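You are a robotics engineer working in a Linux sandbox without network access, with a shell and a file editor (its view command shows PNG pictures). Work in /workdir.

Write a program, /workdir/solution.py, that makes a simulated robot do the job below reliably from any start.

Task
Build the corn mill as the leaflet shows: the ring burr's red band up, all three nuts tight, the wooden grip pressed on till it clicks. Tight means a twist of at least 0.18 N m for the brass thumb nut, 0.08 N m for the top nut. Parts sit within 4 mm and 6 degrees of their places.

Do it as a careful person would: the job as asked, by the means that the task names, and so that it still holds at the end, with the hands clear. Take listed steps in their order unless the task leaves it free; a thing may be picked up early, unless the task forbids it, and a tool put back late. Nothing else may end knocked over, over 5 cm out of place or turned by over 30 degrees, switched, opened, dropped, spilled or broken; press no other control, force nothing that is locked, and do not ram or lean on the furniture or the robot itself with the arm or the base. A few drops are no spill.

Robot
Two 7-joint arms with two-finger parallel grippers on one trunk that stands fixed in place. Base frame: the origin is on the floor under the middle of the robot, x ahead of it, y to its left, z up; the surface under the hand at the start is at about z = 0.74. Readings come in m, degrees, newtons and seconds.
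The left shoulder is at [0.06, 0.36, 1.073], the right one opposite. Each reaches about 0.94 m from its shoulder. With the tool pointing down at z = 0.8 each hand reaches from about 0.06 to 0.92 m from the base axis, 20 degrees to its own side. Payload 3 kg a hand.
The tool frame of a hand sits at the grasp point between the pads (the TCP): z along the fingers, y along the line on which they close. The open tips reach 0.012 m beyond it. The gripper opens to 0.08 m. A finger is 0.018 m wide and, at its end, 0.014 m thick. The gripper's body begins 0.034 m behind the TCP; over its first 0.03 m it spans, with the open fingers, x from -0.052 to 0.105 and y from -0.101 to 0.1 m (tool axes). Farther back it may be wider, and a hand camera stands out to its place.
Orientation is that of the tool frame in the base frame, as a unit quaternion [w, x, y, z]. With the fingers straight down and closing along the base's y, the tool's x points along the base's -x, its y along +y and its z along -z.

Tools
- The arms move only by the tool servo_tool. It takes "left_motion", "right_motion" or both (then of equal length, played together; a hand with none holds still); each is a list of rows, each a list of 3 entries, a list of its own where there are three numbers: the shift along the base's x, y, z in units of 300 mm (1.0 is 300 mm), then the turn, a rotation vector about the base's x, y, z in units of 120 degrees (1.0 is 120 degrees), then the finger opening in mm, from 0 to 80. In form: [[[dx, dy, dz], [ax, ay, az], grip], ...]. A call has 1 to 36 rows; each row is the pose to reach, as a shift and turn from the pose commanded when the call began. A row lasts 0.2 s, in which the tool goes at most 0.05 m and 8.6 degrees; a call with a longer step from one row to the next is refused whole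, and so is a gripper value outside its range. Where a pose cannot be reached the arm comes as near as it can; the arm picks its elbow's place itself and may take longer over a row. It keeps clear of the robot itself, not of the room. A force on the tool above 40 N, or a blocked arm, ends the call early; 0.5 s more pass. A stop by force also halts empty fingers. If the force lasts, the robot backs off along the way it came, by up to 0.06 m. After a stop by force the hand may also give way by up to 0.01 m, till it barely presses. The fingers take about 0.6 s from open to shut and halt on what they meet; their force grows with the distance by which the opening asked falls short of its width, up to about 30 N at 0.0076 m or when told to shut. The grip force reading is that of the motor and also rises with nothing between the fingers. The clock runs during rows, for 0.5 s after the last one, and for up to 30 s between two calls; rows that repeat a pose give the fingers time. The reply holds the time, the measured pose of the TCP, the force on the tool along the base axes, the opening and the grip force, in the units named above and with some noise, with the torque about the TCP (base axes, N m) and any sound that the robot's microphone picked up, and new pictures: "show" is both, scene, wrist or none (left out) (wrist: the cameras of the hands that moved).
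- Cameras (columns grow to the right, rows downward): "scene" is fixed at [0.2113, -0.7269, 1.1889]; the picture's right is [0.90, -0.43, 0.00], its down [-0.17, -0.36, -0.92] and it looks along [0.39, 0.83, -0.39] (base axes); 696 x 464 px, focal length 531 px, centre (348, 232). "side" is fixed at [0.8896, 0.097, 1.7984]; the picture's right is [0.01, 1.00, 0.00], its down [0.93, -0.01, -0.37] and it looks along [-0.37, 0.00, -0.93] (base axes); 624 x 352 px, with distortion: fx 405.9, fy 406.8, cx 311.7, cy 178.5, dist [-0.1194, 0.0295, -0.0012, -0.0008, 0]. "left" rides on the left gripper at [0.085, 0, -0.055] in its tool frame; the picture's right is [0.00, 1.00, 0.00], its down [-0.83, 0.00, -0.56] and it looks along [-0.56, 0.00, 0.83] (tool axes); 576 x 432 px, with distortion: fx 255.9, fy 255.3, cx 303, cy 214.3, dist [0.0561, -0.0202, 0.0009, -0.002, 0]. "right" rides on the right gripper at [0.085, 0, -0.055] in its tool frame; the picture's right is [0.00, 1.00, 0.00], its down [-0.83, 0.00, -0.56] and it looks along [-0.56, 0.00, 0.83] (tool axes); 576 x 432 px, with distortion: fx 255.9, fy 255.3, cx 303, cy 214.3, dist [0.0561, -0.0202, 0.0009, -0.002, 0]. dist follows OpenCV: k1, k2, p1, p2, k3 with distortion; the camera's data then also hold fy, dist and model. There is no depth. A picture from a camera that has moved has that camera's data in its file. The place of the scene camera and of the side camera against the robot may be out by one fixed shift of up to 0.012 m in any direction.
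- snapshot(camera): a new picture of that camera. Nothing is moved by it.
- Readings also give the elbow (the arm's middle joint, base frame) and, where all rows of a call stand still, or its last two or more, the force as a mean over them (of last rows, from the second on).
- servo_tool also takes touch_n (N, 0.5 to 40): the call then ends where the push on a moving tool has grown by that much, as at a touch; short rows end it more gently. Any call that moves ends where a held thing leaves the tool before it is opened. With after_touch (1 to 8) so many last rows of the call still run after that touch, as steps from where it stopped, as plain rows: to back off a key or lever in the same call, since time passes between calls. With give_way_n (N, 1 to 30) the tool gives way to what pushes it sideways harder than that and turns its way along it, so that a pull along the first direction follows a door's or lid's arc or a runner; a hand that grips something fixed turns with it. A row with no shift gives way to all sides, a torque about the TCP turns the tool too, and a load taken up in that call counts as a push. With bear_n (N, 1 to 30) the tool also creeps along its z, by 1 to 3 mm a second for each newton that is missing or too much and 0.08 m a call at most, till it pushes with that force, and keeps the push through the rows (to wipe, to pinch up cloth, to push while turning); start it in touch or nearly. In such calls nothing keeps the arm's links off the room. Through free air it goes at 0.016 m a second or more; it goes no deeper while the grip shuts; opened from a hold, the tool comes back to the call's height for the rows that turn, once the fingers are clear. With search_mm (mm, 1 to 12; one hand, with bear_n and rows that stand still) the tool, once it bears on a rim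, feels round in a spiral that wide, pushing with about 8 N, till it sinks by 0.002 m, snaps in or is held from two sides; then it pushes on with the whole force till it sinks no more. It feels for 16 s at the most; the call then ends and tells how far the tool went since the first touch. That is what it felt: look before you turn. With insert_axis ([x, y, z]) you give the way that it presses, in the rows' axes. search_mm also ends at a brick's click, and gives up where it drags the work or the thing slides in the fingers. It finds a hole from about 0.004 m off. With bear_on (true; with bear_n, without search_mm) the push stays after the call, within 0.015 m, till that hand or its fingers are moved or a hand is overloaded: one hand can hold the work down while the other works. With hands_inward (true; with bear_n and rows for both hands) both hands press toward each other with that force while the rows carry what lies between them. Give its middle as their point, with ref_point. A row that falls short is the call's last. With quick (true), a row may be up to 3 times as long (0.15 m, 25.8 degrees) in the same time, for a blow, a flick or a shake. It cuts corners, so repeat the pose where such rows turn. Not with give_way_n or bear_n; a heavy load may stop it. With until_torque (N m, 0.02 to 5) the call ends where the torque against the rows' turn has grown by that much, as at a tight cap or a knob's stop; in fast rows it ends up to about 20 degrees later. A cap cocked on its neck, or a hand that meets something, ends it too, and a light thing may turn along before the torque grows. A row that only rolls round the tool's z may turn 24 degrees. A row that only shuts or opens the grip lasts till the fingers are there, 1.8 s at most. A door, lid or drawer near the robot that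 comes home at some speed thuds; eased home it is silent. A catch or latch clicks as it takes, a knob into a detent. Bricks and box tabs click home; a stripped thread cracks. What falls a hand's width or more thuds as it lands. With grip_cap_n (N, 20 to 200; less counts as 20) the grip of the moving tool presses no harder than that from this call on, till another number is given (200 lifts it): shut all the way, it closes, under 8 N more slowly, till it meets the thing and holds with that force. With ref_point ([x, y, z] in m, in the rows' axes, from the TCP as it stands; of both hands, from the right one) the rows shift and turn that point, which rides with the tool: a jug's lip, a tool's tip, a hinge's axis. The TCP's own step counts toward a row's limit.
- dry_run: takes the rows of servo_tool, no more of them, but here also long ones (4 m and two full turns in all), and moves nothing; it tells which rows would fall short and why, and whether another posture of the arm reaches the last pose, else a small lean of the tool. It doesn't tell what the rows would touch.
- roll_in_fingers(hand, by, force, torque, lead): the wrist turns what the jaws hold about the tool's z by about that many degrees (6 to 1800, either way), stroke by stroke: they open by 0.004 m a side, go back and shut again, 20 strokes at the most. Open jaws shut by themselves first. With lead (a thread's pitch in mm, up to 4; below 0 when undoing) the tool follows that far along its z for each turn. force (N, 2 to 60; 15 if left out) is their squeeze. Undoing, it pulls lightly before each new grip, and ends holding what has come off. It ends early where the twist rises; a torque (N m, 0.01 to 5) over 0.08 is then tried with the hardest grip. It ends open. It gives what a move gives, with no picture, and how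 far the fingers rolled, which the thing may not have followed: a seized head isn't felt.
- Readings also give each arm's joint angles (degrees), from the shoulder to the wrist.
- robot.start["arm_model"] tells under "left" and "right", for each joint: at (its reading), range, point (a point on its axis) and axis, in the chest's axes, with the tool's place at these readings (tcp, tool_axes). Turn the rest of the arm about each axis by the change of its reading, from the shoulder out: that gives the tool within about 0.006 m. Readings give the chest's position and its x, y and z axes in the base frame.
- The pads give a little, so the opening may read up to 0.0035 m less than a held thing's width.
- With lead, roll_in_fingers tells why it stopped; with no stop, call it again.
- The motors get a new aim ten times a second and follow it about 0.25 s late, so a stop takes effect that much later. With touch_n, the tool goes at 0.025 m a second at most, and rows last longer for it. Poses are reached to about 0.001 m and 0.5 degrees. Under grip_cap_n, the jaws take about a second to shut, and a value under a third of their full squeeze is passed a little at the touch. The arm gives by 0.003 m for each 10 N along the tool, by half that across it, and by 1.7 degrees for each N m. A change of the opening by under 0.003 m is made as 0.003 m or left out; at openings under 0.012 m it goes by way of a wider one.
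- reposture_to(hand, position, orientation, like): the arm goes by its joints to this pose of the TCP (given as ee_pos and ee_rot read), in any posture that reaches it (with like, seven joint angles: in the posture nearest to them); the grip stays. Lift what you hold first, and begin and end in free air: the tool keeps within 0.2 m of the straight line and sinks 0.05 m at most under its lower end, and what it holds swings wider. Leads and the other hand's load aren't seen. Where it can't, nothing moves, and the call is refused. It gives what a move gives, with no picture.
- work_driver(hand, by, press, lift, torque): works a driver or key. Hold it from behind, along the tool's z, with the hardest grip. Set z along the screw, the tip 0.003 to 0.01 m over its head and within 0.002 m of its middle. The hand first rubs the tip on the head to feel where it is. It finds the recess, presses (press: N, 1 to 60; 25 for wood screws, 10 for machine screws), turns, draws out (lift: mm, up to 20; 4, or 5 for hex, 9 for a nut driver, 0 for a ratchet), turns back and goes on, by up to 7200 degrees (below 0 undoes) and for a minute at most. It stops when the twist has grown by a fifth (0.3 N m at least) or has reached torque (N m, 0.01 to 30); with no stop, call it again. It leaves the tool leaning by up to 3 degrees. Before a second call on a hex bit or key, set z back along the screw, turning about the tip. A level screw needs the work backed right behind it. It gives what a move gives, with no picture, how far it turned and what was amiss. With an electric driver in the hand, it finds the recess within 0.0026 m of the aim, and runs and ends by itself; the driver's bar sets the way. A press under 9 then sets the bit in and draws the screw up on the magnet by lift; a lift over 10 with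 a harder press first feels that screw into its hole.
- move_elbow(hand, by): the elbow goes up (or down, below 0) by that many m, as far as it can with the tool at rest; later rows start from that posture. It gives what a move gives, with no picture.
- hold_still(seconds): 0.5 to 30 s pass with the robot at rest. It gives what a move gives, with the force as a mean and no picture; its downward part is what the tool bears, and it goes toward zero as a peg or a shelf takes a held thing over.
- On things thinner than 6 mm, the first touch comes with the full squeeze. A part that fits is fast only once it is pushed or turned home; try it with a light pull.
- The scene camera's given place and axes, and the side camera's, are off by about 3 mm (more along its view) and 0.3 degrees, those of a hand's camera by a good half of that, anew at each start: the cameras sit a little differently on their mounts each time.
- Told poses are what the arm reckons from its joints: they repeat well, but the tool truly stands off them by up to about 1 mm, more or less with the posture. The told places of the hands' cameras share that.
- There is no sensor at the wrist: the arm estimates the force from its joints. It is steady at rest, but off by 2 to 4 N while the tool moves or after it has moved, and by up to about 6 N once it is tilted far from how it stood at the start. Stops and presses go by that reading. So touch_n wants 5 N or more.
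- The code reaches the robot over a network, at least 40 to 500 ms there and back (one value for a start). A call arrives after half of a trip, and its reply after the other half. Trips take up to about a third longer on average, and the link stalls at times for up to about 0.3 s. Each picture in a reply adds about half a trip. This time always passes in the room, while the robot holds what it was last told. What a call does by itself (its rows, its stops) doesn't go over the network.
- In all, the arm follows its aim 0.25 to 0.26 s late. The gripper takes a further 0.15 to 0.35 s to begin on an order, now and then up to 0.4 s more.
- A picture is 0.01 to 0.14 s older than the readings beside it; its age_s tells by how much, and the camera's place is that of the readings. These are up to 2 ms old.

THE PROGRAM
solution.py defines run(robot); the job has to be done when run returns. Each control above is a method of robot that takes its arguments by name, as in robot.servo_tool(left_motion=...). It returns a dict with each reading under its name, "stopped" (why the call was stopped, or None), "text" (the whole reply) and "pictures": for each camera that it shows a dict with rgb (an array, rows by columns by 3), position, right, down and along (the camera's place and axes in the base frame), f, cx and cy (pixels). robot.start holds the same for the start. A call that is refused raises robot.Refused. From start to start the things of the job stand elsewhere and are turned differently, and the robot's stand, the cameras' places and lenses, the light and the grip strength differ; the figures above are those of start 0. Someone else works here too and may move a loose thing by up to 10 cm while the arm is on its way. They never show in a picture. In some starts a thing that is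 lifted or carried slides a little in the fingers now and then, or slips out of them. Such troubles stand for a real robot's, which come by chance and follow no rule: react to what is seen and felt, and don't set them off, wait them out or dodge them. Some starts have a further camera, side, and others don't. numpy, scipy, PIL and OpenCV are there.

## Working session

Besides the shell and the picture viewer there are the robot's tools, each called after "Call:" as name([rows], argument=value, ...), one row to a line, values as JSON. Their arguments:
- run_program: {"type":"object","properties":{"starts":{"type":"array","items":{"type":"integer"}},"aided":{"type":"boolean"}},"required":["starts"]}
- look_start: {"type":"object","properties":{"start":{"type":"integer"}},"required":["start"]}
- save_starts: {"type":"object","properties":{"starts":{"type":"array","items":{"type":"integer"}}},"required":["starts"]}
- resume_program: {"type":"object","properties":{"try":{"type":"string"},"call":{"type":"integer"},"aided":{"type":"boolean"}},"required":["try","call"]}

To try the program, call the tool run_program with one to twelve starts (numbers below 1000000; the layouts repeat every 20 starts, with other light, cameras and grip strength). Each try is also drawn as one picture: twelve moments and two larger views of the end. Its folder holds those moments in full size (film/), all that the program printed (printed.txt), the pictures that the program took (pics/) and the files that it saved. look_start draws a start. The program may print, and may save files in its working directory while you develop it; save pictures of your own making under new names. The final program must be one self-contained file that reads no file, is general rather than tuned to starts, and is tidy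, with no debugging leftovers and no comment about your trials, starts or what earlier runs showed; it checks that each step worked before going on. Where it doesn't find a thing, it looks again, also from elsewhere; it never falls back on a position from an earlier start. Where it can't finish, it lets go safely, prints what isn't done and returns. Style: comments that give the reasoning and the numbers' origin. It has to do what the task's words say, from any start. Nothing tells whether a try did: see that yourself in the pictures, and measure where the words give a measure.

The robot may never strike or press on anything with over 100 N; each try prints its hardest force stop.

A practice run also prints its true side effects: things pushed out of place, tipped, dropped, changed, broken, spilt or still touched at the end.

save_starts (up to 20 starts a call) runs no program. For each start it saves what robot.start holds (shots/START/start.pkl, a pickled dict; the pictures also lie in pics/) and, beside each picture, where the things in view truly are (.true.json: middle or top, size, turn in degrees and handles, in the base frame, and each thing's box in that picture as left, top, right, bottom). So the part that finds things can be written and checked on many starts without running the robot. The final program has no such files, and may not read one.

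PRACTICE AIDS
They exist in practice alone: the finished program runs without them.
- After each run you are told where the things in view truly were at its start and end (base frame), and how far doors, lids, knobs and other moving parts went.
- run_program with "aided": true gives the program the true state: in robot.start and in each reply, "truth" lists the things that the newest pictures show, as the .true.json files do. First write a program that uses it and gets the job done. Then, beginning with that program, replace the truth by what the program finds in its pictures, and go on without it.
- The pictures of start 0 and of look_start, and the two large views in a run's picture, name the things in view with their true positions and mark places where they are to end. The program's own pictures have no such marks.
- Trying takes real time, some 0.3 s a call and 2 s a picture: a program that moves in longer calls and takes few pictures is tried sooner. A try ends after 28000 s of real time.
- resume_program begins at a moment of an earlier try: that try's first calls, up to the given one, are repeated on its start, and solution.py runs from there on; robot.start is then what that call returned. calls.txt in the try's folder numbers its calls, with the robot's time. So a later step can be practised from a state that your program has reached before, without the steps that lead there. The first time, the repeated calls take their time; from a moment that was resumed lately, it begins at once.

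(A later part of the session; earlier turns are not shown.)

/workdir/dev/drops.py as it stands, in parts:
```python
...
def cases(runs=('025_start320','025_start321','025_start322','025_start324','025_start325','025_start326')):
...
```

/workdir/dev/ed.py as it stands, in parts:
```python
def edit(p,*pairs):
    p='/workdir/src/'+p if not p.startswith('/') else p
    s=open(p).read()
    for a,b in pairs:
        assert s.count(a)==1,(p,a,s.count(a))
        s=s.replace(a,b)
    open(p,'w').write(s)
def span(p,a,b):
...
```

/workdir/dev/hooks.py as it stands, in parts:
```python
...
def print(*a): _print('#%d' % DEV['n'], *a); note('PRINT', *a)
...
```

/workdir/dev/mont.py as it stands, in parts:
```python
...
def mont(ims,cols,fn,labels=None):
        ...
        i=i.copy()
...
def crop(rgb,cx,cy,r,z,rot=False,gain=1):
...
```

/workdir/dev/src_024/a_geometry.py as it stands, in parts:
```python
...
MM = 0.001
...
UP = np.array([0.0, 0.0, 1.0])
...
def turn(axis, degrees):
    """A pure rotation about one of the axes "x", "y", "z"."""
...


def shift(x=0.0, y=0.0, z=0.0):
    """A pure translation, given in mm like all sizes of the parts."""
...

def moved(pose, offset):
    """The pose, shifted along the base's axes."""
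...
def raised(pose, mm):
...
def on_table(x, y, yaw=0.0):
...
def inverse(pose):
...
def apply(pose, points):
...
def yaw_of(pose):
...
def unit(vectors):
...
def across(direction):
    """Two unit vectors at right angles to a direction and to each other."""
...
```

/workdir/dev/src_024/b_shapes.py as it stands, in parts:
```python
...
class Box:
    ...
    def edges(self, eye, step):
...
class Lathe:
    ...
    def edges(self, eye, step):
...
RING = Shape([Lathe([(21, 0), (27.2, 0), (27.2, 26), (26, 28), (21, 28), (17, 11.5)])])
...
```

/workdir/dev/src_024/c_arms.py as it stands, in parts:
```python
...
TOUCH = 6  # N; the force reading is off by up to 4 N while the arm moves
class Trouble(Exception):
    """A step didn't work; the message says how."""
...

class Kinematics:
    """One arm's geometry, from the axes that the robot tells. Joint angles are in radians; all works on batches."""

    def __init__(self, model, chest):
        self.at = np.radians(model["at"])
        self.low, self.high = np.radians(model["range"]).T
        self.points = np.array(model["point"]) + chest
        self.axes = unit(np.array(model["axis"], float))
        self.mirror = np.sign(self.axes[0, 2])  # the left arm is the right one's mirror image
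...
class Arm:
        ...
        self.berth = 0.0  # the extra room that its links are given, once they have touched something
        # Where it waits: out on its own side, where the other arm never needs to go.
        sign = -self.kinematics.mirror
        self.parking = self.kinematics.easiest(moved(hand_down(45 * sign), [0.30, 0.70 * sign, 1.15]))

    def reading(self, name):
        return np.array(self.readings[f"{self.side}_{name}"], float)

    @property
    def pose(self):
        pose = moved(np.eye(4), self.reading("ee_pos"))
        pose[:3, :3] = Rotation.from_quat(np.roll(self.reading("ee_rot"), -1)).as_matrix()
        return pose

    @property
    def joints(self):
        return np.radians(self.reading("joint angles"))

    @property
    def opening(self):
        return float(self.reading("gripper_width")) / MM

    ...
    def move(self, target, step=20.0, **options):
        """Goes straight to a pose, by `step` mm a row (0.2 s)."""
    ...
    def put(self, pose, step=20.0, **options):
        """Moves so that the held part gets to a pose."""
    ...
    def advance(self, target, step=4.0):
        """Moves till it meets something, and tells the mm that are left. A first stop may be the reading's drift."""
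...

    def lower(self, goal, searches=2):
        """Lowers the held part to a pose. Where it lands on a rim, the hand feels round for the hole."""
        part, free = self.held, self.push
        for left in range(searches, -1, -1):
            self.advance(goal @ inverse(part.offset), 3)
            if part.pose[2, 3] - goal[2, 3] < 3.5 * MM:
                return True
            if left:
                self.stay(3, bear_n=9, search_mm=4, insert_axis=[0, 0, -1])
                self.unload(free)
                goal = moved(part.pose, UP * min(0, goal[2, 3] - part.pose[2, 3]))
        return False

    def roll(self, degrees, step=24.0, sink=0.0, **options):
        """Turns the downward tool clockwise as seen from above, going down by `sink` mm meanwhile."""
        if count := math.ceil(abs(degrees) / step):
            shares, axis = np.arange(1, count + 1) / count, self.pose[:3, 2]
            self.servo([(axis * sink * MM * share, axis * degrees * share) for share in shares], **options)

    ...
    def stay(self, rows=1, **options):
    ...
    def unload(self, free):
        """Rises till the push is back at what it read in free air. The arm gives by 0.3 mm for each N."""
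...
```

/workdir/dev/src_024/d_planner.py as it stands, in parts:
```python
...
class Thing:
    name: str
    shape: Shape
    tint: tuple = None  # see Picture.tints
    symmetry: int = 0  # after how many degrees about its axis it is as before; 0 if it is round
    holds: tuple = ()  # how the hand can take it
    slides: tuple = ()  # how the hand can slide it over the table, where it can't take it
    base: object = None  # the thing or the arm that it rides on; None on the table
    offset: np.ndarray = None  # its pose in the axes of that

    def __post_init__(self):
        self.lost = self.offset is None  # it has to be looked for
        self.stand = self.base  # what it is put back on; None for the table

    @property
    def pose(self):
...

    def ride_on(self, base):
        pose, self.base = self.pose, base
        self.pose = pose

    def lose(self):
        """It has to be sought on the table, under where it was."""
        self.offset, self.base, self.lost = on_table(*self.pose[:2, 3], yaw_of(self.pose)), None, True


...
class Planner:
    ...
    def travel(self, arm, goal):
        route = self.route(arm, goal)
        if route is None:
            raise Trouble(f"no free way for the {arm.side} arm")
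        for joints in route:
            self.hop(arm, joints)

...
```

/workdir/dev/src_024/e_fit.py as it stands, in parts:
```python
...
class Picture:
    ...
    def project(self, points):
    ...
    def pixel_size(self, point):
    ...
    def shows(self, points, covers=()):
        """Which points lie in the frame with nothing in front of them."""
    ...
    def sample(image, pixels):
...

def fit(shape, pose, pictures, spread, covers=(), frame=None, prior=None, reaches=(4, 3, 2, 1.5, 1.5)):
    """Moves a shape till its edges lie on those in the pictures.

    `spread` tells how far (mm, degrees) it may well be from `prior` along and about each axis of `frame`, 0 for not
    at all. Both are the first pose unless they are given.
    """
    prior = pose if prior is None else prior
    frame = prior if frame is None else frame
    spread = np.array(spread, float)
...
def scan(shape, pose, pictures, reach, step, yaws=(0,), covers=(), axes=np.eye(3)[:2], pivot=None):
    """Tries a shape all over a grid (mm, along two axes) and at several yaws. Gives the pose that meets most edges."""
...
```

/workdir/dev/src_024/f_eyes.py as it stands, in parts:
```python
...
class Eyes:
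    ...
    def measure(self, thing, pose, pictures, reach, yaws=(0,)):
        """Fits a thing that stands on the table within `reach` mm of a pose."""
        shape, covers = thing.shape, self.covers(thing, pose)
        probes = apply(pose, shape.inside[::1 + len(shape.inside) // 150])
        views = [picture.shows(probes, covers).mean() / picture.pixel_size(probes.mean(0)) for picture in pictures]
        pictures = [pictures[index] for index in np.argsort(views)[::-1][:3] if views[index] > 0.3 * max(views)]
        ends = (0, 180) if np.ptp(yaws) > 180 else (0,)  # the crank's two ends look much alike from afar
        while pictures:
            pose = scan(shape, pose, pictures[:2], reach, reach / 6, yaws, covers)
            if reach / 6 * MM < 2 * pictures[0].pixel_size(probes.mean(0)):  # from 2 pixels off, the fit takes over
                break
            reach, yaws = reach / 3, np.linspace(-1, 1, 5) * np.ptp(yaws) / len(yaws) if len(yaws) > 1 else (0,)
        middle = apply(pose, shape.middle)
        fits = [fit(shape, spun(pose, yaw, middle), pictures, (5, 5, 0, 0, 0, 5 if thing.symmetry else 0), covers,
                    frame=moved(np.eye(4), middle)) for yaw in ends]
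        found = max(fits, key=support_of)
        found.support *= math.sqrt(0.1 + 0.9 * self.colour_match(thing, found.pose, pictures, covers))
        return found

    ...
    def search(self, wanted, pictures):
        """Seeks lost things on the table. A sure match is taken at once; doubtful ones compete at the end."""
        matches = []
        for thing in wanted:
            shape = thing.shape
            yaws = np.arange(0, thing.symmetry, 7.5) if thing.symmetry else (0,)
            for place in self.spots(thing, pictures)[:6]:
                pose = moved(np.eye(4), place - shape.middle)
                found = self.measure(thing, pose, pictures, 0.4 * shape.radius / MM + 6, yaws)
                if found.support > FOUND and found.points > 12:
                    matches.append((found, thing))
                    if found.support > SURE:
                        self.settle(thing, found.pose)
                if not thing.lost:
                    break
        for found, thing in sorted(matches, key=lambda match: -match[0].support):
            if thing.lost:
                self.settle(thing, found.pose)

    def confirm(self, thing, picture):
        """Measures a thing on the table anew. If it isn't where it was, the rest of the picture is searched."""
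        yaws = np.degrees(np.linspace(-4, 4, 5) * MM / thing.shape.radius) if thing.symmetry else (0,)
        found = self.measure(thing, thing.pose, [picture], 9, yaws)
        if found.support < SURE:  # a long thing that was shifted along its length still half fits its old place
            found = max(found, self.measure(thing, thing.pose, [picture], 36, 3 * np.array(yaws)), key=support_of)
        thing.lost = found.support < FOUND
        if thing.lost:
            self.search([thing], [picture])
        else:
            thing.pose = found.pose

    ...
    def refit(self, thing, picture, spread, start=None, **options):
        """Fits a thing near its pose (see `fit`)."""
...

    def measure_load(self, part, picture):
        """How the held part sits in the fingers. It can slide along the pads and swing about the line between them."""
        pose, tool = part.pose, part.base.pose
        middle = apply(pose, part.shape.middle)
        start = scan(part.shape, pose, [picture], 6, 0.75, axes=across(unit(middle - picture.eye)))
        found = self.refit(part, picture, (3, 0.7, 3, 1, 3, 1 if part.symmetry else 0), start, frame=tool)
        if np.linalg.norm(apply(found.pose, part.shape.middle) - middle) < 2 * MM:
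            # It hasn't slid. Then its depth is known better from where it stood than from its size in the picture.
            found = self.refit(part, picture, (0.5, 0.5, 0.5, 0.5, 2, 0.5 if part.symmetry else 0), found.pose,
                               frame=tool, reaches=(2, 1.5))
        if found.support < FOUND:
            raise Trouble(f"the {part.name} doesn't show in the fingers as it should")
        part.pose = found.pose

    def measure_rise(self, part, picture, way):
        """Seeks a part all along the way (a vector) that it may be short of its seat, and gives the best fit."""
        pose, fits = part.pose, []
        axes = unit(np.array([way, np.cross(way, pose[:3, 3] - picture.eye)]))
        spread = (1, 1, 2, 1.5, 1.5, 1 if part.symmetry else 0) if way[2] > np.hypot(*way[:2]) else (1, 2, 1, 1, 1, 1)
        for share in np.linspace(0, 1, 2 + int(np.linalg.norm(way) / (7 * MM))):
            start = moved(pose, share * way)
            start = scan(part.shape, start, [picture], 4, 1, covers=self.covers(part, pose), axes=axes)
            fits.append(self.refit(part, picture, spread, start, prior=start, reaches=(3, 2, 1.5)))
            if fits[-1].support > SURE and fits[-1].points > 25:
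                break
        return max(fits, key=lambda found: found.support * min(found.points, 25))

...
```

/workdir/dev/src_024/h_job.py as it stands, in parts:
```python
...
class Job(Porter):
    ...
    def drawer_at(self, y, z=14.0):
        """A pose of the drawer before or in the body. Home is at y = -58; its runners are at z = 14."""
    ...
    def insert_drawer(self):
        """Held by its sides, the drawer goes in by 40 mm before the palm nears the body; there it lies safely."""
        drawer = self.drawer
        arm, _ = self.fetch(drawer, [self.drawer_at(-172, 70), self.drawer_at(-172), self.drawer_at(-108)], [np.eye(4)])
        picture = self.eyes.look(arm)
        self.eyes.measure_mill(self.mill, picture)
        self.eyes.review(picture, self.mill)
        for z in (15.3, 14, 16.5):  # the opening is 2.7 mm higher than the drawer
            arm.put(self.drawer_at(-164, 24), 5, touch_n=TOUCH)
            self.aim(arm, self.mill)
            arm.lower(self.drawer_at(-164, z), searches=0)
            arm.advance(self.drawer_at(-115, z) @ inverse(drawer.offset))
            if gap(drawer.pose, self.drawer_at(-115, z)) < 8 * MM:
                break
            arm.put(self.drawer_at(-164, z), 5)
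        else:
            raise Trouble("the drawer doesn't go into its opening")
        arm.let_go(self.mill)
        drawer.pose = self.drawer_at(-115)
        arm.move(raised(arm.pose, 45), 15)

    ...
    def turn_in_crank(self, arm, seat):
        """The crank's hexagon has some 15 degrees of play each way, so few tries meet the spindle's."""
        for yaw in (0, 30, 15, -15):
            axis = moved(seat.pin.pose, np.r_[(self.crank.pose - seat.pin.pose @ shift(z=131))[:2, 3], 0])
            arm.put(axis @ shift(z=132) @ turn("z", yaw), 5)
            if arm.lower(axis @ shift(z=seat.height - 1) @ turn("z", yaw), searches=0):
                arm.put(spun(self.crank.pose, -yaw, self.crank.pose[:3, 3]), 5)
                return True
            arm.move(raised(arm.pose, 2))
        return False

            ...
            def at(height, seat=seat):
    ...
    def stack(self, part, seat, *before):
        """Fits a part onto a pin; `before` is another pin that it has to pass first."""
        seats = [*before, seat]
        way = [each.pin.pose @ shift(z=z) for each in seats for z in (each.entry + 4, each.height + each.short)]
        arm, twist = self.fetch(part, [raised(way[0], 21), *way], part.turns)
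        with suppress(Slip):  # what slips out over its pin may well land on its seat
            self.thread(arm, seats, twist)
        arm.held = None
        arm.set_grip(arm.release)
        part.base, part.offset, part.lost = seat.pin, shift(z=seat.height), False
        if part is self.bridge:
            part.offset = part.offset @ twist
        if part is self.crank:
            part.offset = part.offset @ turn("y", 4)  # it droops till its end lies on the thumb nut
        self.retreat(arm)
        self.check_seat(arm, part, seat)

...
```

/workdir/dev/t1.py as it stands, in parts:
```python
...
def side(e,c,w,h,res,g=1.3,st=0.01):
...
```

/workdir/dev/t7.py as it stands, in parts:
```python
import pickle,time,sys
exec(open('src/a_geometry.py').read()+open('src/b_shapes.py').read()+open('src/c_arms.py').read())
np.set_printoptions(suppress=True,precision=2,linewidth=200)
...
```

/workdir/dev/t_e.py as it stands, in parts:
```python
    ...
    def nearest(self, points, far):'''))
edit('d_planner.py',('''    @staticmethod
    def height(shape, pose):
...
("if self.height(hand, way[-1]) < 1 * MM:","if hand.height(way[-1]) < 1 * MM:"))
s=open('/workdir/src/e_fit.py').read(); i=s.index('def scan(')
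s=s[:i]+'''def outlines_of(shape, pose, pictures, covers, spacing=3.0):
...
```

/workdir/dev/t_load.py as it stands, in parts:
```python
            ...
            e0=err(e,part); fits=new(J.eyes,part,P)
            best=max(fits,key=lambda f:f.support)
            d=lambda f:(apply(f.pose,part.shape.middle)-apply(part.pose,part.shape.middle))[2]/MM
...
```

```bash
cd /workdir/dev && sed -i 's/best=max(fits,key=lambda f:f.support)/best=max(fits,key=lambda f:(f.support-0.25)*f.points)/' t_load.py && python t_load.py > /tmp/tl.txt; grep '!!' /tmp/tl.txt; python - <<'E'
import re,numpy as np,collections
D=collections.defaultdict(list)
for l in open('/tmp/tl.txt'):
    m=re.match(r'\d+ \d+ (.{8}) e0 \[(.*?)\].*err \[(.*?)\]',l)
    D[m[1]].append([float(x) for x in (m[2]+' '+m[3]).split()])
np.set_printoptions(precision=1,suppress=True)
for k,v in D.items(): v=np.array(v); print(k,len(v),'rms before',np.sqrt((v[:,:3]**2).mean(0)),'after',np.sqrt((v[:,3:]**2).mean(0)),'max',np.abs(v[:,3:]).max(0))
E
grep -E "hopper|cone" /tmp/tl.txt | cut -c1-170
```

```text
314 415 crank    e0 [0.5 1.1 8.5] -4:0.57/226 -4:0.53/235 -4:0.68/223 -14:0.22/212 -26:0.07/215 err [0.5 0.8 7. ] !!
315 400 crank    e0 [0.2 0.5 5. ] -1:0.46/255 -2:0.53/244 -11:0.24/221 -13:0.23/221 -25:0.06/224 err [0.1 0.2 4. ] !!
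drawer   13 rms before [0.8 0.8 0.8] after [0.6 0.7 1. ] max [1.  1.4 1.7]
spindle  11 rms before [0.7 0.7 5.4] after [0.8 0.7 1.1] max [1.6 1.3 1.7]
cone bur 9 rms before [0.6 0.4 0.5] after [0.7 0.4 1.4] max [1.4 0.6 2.4]
ring bur 9 rms before [0.5 0.4 2.3] after [0.5 0.5 1.3] max [0.8 0.9 2.5]
hopper   9 rms before [1.  1.3 1.4] after [0.5 0.6 1.3] max [0.9 1.1 2.1]
bridge   11 rms before [0.7 0.7 1.2] after [0.7 0.9 0.9] max [1.2 1.6 1.7]
thumb nu 18 rms before [0.8 0.8 0.4] after [0.6 0.6 0.5] max [1.4 1.6 0.9]
spacer   9 rms before [0.4 2.1 0.3] after [0.2 2.1 0.3] max [0.4 5.8 0.5]
crank    9 rms before [0.7 0.9 3.3] after [0.7 0.8 2.7] max [1.3 1.9 7. ]
top nut  9 rms before [1.2 1.  0.3] after [1.  0.9 0.4] max [2.2 1.6 0.6]
grip     9 rms before [0.9 0.8 0.6] after [0.7 0.6 0.6] max [1.3 0.9 1. ]
308 126 cone bur e0 [0.  0.4 0.6] 0:0.45/149 0:0.43/154 -12:0.27/140 -17:0.24/146 -25:0.17/144 err [0.5 0.4 1. ] 
308 185 hopper   e0 [-1.6 -1.5  1.3] -0:0.39/645 -5:0.36/607 -11:0.23/618 -17:0.23/606 -22:0.18/557 err [0.2 0.5 1.3] 
310 117 cone bur e0 [0.3 0.7 0.2] 1:0.54/163 1:0.55/161 -9:0.37/154 -17:0.26/148 -24:0.24/148 err [0.  0.6 1. ] 
310 173 hopper   e0 [ 0.6 -0.6  1.3] -1:0.69/629 -4:0.38/626 -7:0.31/605 -16:0.21/581 -22:0.20/564 err [ 0.8 -0.8  0.4] 
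311 104 cone bur e0 [-0.6 -0.1  0.6] -0:0.49/164 -1:0.50/165 -10:0.31/158 -19:0.28/153 -25:0.33/153 err [-0.1 -0.2 -0.1] 
311 159 hopper   e0 [-0.9  1.7  0.3] 0:0.72/636 -1:0.38/626 -11:0.25/604 -16:0.23/593 -21:0.22/556 err [-0.2  0.7  0.4] 
312 125 cone bur e0 [ 1.2 -0.3  0.4] 1:0.55/171 1:0.55/171 -14:0.24/152 -18:0.22/154 -26:0.29/154 err [ 1.1 -0.4  1.6] 
312 180 hopper   e0 [-0.3  0.1  1.2] 0:0.71/615 -4:0.34/628 -10:0.22/630 -18:0.21/576 -21:0.23/553 err [ 0.4 -0.4  1.3] 
314 99 cone bur e0 [-0.  -0.2 -0.1] 1:0.47/162 -0:0.43/157 -11:0.35/148 -18:0.27/148 -25:0.30/141 err [-0.2 -0.2  1.3] 
314 199 hopper   e0 [-1.4 -1.2  0.9] 0:0.70/652 -1:0.43/623 -14:0.26/590 -19:0.23/562 -24:0.20/530 err [-0.3 -0.4  1.2] 
315 115 cone bur e0 [ 0.7 -0.3  0.6] 1:0.56/173 0:0.57/169 -13:0.24/156 -18:0.26/162 -26:0.26/153 err [ 0.6 -0.3  1.6] 
315 200 hopper   e0 [-0.5 -0.3  1.1] -0:0.68/652 -3:0.38/639 -8:0.26/636 -17:0.24/592 -24:0.18/559 err [-0.2  0.   0.8] 
317 122 cone bur e0 [0.  0.5 0.5] 1:0.61/164 0:0.56/167 -10:0.39/160 -20:0.30/160 -23:0.28/161 err [0.4 0.5 1.4] 
317 183 hopper   e0 [ 1.  -1.1  0.7] 1:0.75/655 -0:0.48/621 -13:0.29/598 -18:0.26/581 -22:0.23/535 err [ 0.3 -0.3  1.8] 
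318 118 cone bur e0 [ 0.2 -0.2  0.9] 1:0.43/172 1:0.43/169 -11:0.25/169 -21:0.19/171 -23:0.22/169 err [ 0.1 -0.1  2.4] 
318 173 hopper   e0 [1.  1.1 0.5] 1:0.65/603 0:0.56/604 -7:0.20/637 -18:0.19/599 -21:0.18/540 err [0.9 0.5 1.3] 
319 118 cone bur e0 [1.1 0.1 0. ] 1:0.55/164 0:0.54/164 -10:0.30/149 -17:0.26/151 -24:0.20/151 err [1.4 0.2 0.7] 
319 173 hopper   e0 [-1.   2.2  3.1] -1:0.69/647 -4:0.38/628 -8:0.35/591 -18:0.24/572 -22:0.23/558 err [0.5 1.1 2.1] 
```

```bash
cd /workdir && grep -h "^DROP" runs/025_*/printed.txt | sort | awk '{print}' | grep -E "hopper|ring|grip|spindle|crank|drawer"; grep -n "trouble" runs/025_*/printed.txt
```

```text
DROP crank k 0 went 39 tilt 0 z [0.74, 0.762]
DROP crank k 0 went 56 tilt 0 z [0.74, 0.762]
DROP crank k 1 went 34 tilt 0 z [0.74, 0.762]
DROP crank k 3 went 11 tilt 0 z [0.74, 0.762]
DROP crank k 4 went 98 tilt 127 z [0.732, 0.766]
DROP drawer k 0 went 23 tilt 0 z [0.74, 0.776]
DROP drawer k 0 went 57 tilt 0 z [0.74, 0.776]
DROP drawer k 1 went 50 tilt 0 z [0.74, 0.776]
DROP drawer k 1 went 77 tilt 90 z [0.732, 0.814]
DROP drawer k 3 went 81 tilt 0 z [0.74, 0.776]
DROP grip k 0 went 11 tilt 0 z [0.74, 0.773]
DROP grip k 0 went 50 tilt 88 z [0.734, 0.774]
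DROP grip k 0 went 98 tilt 88 z [0.733, 0.774]
DROP grip k 1 went 20 tilt 88 z [0.734, 0.773]
DROP grip k 1 went 83 tilt 88 z [0.733, 0.774]
DROP grip k 4 went 112 tilt 88 z [0.733, 0.774]
DROP hopper k 0 went 33 tilt 0 z [0.74, 0.791]
DROP hopper k 1 went 166 tilt 161 z [0.736, 0.824]
DROP hopper k 3 went 115 tilt 39 z [0.723, 0.835]
DROP hopper k 4 went 191 tilt 64 z [0.716, 0.842]
DROP hopper k 4 went 71 tilt 180 z [0.74, 0.791]
DROP ring burr k 0 went 24 tilt 0 z [0.74, 0.768]
DROP ring burr k 1 went 18 tilt 0 z [0.74, 0.768]
DROP ring burr k 2 went 46 tilt 0 z [0.74, 0.768]
DROP ring burr k 3 went 69 tilt 0 z [0.74, 0.768]
DROP ring burr k 4 went 112 tilt 90 z [0.731, 0.803]
DROP ring burr k 4 went 93 tilt 0 z [0.74, 0.768]
DROP spindle k 0 went 58 tilt 96 z [0.746, 0.782]
DROP spindle k 0 went 89 tilt 83 z [0.735, 0.775]
DROP spindle k 1 went 70 tilt 102 z [0.732, 0.783]
DROP spindle k 1 went 74 tilt 96 z [0.747, 0.78]
DROP spindle k 1 went 87 tilt 102 z [0.733, 0.781]
DROP spindle k 1 went 88 tilt 86 z [0.757, 0.788]
runs/025_start321/printed.txt:2:trouble spindle no free way for the right arm
runs/025_start321/printed.txt:5:trouble hopper the hopper slipped out of the fingers
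runs/025_start321/printed.txt:8:trouble spacer the hand met something on its way to the spacer
runs/025_start322/printed.txt:11:trouble bridge no free way for the right arm
runs/025_start324/printed.txt:12:trouble drawer the drawer isn't where it was
runs/025_start325/printed.txt:10:trouble grip no free way for the left arm
runs/025_start326/printed.txt:2:trouble spindle no free way for the right arm
runs/025_start326/printed.txt:7:trouble thumb nut the thumb nut isn't where it was
```

```bash
cd /workdir && for r in 321 322 325 326; do echo == $r; grep -n -B3 -A7 -E "^DROP $( [ $r = 321 -o $r = 326 ] && echo spindle || ([ $r = 322 ] && echo bridge || echo grip))" runs/025_start$r/notes.txt | cut -c1-230; done
```

```text
== 321
44-#28 t46 serv take r p[-210.1    1.3  181.3] yaw 151 lean 1 F[-0.4 -0.2 -2.2] w5.9  
45-#29 t48 serv  r p[-158.1    0.9  233.3] yaw 150 lean 1 F[-0.4 -0.5 -1.1] w52.1  
46-#30 t52 hold  {'seconds': 3} 
47:DROP spindle {'name': 'spindle', 'centre': [0.503, 0.162, 0.764], 'size': [0.016, 0.016, 0.143], 'yaw': -172.0, 'tilt': 96, 'foot_top_z': [0.746, 0.782]}
48-#33 t54 repo view>start>travel>reposture r p[-91.9 -22.0 259.8] yaw 136 lean 10 F[-0.1  0.8 -1.3] w52.1 q[ 43  20   6 100  -1  70   5]  
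49-#34 t55 serv view>set_grip r p[-92.1 -21.7 259.8] yaw 136 lean 10 F[-0.3  0.6 -1.1] w80.0  
50-#36 t56 snap view>look r p[-92.1 -21.7 259.8] yaw 136 lean 10 F[-0.4  0.4 -1.2] w80.0  ['taken']
51-VIEWED spindle 0.36 36
52-#37 t58 repo view>start>travel>reposture r p[-137.6   -1.5  300.6] yaw 113 lean 10 F[-0.0  0.2 -1.7] w80.0 q[45 26  5 85  3 78 26]  
53-#38 t60 repo view>start>travel>reposture r p[-173.7   13.1  113.4] yaw 91 lean 10 F[0.6 0.3 0.2] w80.0 q[51 44 -2 84 11 58 43]  
54-#39 t61 serv view>set_grip r p[-173.9   13.0  113.6] yaw 91 lean 10 F[0.7 0.3 0.1] w80.0  
== 322
335-#307 t538 serv  r p[181.0 103.7 161.4] yaw 124 lean 0 F[2.1 0.1 0.1] w35.9  ['heard: thud']
336-#308 t542 serv recover r p[180.5 104.0 230.3] yaw 124 lean 0 F[-0.7  0.1 -0.8] w35.9 {'touch_n': 15} 
337-#309 t545 hold  {'seconds': 3} 
338:DROP bridge {'name': 'bridge', 'centre': [0.536, -0.209, 0.746], 'size': [0.156, 0.022, 0.012], 'yaw': -148.0, 'tilt': 0, 'foot_top_z': [0.74, 0.752]}
339-#312 t548 repo view>start>travel>reposture r p[244.0  86.0 258.3] yaw 136 lean 10 F[0.2 0.2 0.9] w35.9 q[  4  -5  11 134  -5  59 -28]  
340-#313 t550 serv view>set_grip r p[243.4  86.5 258.1] yaw 136 lean 10 F[-1.0  0.4  1.5] w79.7  
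341-#315 t551 snap view>look r p[243.4  86.5 258.2] yaw 136 lean 10 F[-1.0  0.5  1.3] w79.7  ['taken']
342-VIEWED bridge 0.36 315
343-#316 t555 repo view>start>travel>reposture r p[195.7 116.5 111.8] yaw 91 lean 10 F[ 1.7 -0.4  1.0] w79.7 q[ 14  18   3 130   3  42  15]  
344-#317 t556 serv view>set_grip r p[196.0 116.4 112.2] yaw 91 lean 10 F[1.8 0.1 1.1] w79.7  
345-#319 t557 snap view>look r p[196.0 116.4 112.2] yaw 91 lean 10 F[1.9 0.1 1.2] w79.7  ['taken']
== 325
304-#282 t475 serv  l p[161.1 -35.2 212.6] yaw 24 lean 0 F[ 0.8 -0.2 -0.8] w40.5  ['heard: thud']
305-#283 t477 serv recover l p[161.3 -34.9 230.5] yaw 24 lean 0 F[-0.3  2.0  0.5] w40.5 {'touch_n': 15} 
306-#284 t480 hold  {'seconds': 3} 
307:DROP grip {'name': 'wooden grip', 'centre': [0.399, -0.081, 0.754], 'size': [0.028, 0.028, 0.033], 'yaw': -120.0, 'tilt': 88, 'foot_top_z': [0.733, 0.774]}
308-#287 t483 repo view>start>travel>reposture l p[106.4 -96.6 259.9] yaw 39 lean 10 F[1.4 2.3 0.9] w40.5 q[ 44  -1   9 129   2  62   6]  
309-#288 t484 serv view>set_grip l p[106.7 -96.1 260.2] yaw 39 lean 10 F[1.1 0.8 0.1] w79.9  
310-#290 t485 snap view>look l p[106.7 -96.1 260.2] yaw 39 lean 10 F[1.1 0.8 0.2] w79.9  ['taken']
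311-VIEWED grip 0.36 290
312-#291 t488 repo view>start>travel>reposture l p[179.6 -67.2 114.3] yaw 84 lean 10 F[-0.2  0.7  0.7] w79.9 q[ 52  23   1 120  11  43  44]  
313-#292 t489 serv view>set_grip l p[179.4 -67.0 114.3] yaw 84 lean 10 F[0.1 0.8 0.3] w79.9  
314-#294 t490 snap view>look l p[179.5 -67.1 114.3] yaw 84 lean 10 F[0.1 0.7 0.3] w79.9  ['taken']
== 326
44-#28 t53 serv take r p[-185.1   50.2  180.3] yaw 98 lean 0 F[-0.0 -1.1 -0.3] w4.5  
45-#29 t55 serv  r p[-195.0   46.4  280.9] yaw 98 lean 1 F[-0.7 -1.0 -0.8] w51.6  
46-#30 t59 hold  {'seconds': 3} 
47:DROP spindle {'name': 'spindle', 'centre': [0.494, 0.05, 0.764], 'size': [0.016, 0.016, 0.143], 'yaw': 163.0, 'tilt': 96, 'foot_top_z': [0.747, 0.78]}
48-#33 t62 repo view>start>travel>reposture r p[-111.3  -42.0  262.0] yaw 88 lean 10 F[-1.2  1.4 -0.1] w51.6 q[ 48   4   1 123   8  60  44]  
49-#34 t64 serv view>set_grip r p[-111.6  -41.7  262.1] yaw 88 lean 10 F[-0.9  0.4  1.2] w79.8  
50-#36 t65 snap view>look r p[-111.6  -41.7  262.1] yaw 88 lean 10 F[-1.0  0.4  1.4] w79.8  ['taken']
51-VIEWED spindle 0.36 36
52-  PLAN cone burr left hold 3 cost 0.6
53-#37 t71 serv take>pinch>surround>set_grip l p[-768.3 -106.3  410.3] yaw 132 lean 0 F[ 0.1  0.2 -0.4] w35.7  
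54-#38 t74 repo take>pinch>surround>start>park>travel>reposture r p[313.0  86.3 344.8] yaw 66 lean 5 F[-1.1  0.3  0.9] w79.8 q[ -2 -11   0 128   4  66  17]  
```

```bash
cd /workdir/dev && cat > e1.py <<'E'
from ed import *
# ---- arms
edit('c_arms.py',
('''class Kinematics:''','''class NoWay(Trouble):
    """An arm finds no free way to a posture."""


class Kinematics:'''),
(span('c_arms.py','    def lower(self','    def roll(self'),'''    def sink(self, goal):
        """Lowers the held part straight to a pose, and tells whether it got there."""
        self.advance(goal @ inverse(self.held.offset), 3)
        return self.held.pose[2, 3] - goal[2, 3] < 3.5 * MM

    def lower(self, goal):
        """Like `sink`, but where the part lands on a rim, the hand feels round for the hole.

        A loose pin is dragged along by that, so at last the part is lifted and set down 2 mm to each side.
        """
        part, free = self.held, self.push
        if self.sink(goal):
            return True
        for _ in range(2):
            self.stay(3, bear_n=9, search_mm=4, insert_axis=[0, 0, -1])
            self.unload(free)
            if self.sink(moved(part.pose, UP * min(0, goal[2, 3] - part.pose[2, 3]))):
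                return True
        for bearing in range(0, 360, 60):
            aside = moved(goal, 2 * MM * turn("z", bearing)[:3, 0])
            self.move(raised(self.pose, 2))
            self.put(moved(aside, UP * (part.pose[2, 3] - aside[2, 3])), touch_n=2 * TOUCH)
            if self.sink(aside):
                return True
        return False

'''))
# ---- planner
edit('d_planner.py',
('''    base: object = None  #''','''    waists: tuple = ()  # where the hand can take it once it has fallen over: (width, y, z) in mm
    base: object = None  #'''),
('''        self.stand = self.base ''','''        self.fell = False  # it may lie any way
        self.stand = self.base '''),
('''        self.pose = pose

    def lose(self):
        """It has to be sought on the table, under where it was."""
        self.offset, self.base, self.lost = on_table(*self.pose[:2, 3], yaw_of(self.pose)), None, True
''','''        self.pose, self.lost, self.fell = pose, False, False

    def lose(self):
        """It has to be sought on the table, under where it was. The flat parts land as they were held."""
        self.offset, self.base = on_table(*self.pose[:2, 3], yaw_of(self.pose)), None
        self.lost, self.fell = True, bool(self.waists)
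'''),
('raise Trouble(f"no free way','raise NoWay(f"no free way'))
# ---- fit
edit('e_fit.py',
('''def fit(shape''','''def evidence_of(found):
    """For fits that expect unlike numbers of edges. A quarter of the edges are met by chance."""
    return (found.support - 0.25) * found.points


def fit(shape'''))
# ---- eyes
edit('f_eyes.py',
('''(5, 5, 0, 0, 0, 5 if thing.symmetry else 0), covers,
                    frame''','''(5, 5, 0, 0, 0, 5 * thing.oriented), covers,
                    frame'''),
('''thing.shape.radius) if thing.symmetry else (0,)
        found = self.measure(thing, thing.pose''','''thing.shape.radius) if thing.oriented else (0,)
        found = self.measure(thing, thing.pose'''),
('''        for thing in wanted:
            shape = thing.shape''','''        for thing in (thing for thing in wanted if not thing.fell):
            shape = thing.shape'''),
('"""Seeks lost things on the table. A sure match is taken at once; doubtful ones compete at the end."""','"""Seeks lost things that stand upright. A sure match is taken at once; doubtful ones compete at the end."""'),
(span('f_eyes.py','    def measure_load','        if np.linalg.norm(apply(found.pose'),'''    def measure_load(self, part, picture):
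        """How the held part sits in the fingers. It can slide down the pads and swing about the line between them."""
        pose, tool, fits = part.pose, part.base.pose, []
        level, middle = moved(turn("z", yaw_of(tool)), tool[:3, 3]), apply(pose, part.shape.middle)
        for sag in range(0, 25, 6):
            prior = raised(pose, -sag)
            start = scan(part.shape, prior, [picture], 4.5, 0.75, axes=across(unit(middle - picture.eye)))
            fits.append(self.refit(part, picture, (1.2, 0.7, 4, 1, 4, part.oriented), start, frame=level, prior=prior))
        found = max(fits, key=evidence_of)
'''),
('''(0.5, 0.5, 0.5, 0.5, 2, 0.5 if part.symmetry else 0), found.pose,
                               frame=tool, reaches=(2, 1.5))''','''(0.5, 0.5, 0.5, 0.5, 2, 0.5 * part.oriented), found.pose, frame=level,
                               reaches=(2, 1.5))'''),
('(1, 1, 2, 1.5, 1.5, 1 if part.symmetry else 0) if way','(1, 1, 2, 1.5, 1.5, part.oriented) if way'),
)
edit('d_planner.py',('''    def ride_on(self''','''    @property
    def oriented(self):
        """Does a turn about the vertical make a difference to it?"""
        return bool(self.symmetry or self.fell)

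    def ride_on(self'''))
edit('h_job.py',
('arm.lower(self.drawer_at(-164, z), searches=0)','arm.sink(self.drawer_at(-164, z))'),
('if arm.lower(axis @ shift(z=seat.height - 1) @ turn("z", yaw), searches=0):','if arm.sink(axis @ shift(z=seat.height - 1) @ turn("z", yaw)):'),
('''        part.base, part.offset, part.lost = seat.pin, shift(z=seat.height), False
''','''        part.ride_on(seat.pin)
        part.offset = shift(z=seat.height)
'''))
E
python e1.py && cat > band.py <<'E'
from drops import *
ims=[]
for c in cases():
    if c['name']!='ring burr' or len(c['views'])<3: continue
    for n in c['views'][1:]:
        J,arm,P,e=at(c['run'],n); cen=np.array(c['truth']['centre']); px=P.project(cen); r=0.045/P.pixel_size(cen)
        ims.append(crop(e['pic']['rgb'],*px,r,115/r))
        if c['truth']['tilt']<10:
            pose=on_table(*cen[:2]); a=np.radians(np.arange(0,360,10))
            for z in (6.5,21.5):
                pts=apply(pose,np.c_[28.5*np.cos(a),28.5*np.sin(a),z+0*a]*MM); pts=pts[P.shows(pts,[(RING,pose)])]
                t=P.sample(P.tints,P.project(pts)); print(c['run'][-3:],z,len(pts),np.percentile(t,[25,50,75],axis=0).round(2).tolist())
mont(ims,6,'/workdir/v/a.png')
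E
python band.py
```

```text
320 6.5 2 [[0.01, -0.03], [0.01, -0.03], [0.01, -0.03]]
320 21.5 12 [[0.0, -0.04], [0.0, -0.03], [0.0, -0.03]]
320 6.5 15 [[-0.03, -0.02], [-0.03, -0.02], [-0.02, -0.01]]
320 21.5 15 [[0.05, -0.03], [0.16, -0.02], [0.23, -0.01]]
321 6.5 16 [[-0.02, -0.0], [-0.01, 0.0], [0.0, 0.01]]
321 21.5 16 [[0.11, -0.02], [0.27, -0.02], [0.39, -0.01]]Traceback (most recent call last):
  File "/workdir/dev/band.py", line 12, in <module>
    t=P.sample(P.tints,P.project(pts)); print(c['run'][-3:],z,len(pts),np.percentile(t,[25,50,75],axis=0).round(2).tolist())
  File "/workdir/src/e_fit.py", line 49, in sample
    flat = pixels.reshape(-1, pixels.shape[-2], 2).astype(np.float32)
           ~~~~~~~~~~~~~~^^^^^^^^^^^^^^^^^^^^^^^^^
ValueError: cannot reshape array of size 0 into shape (0,2)
```

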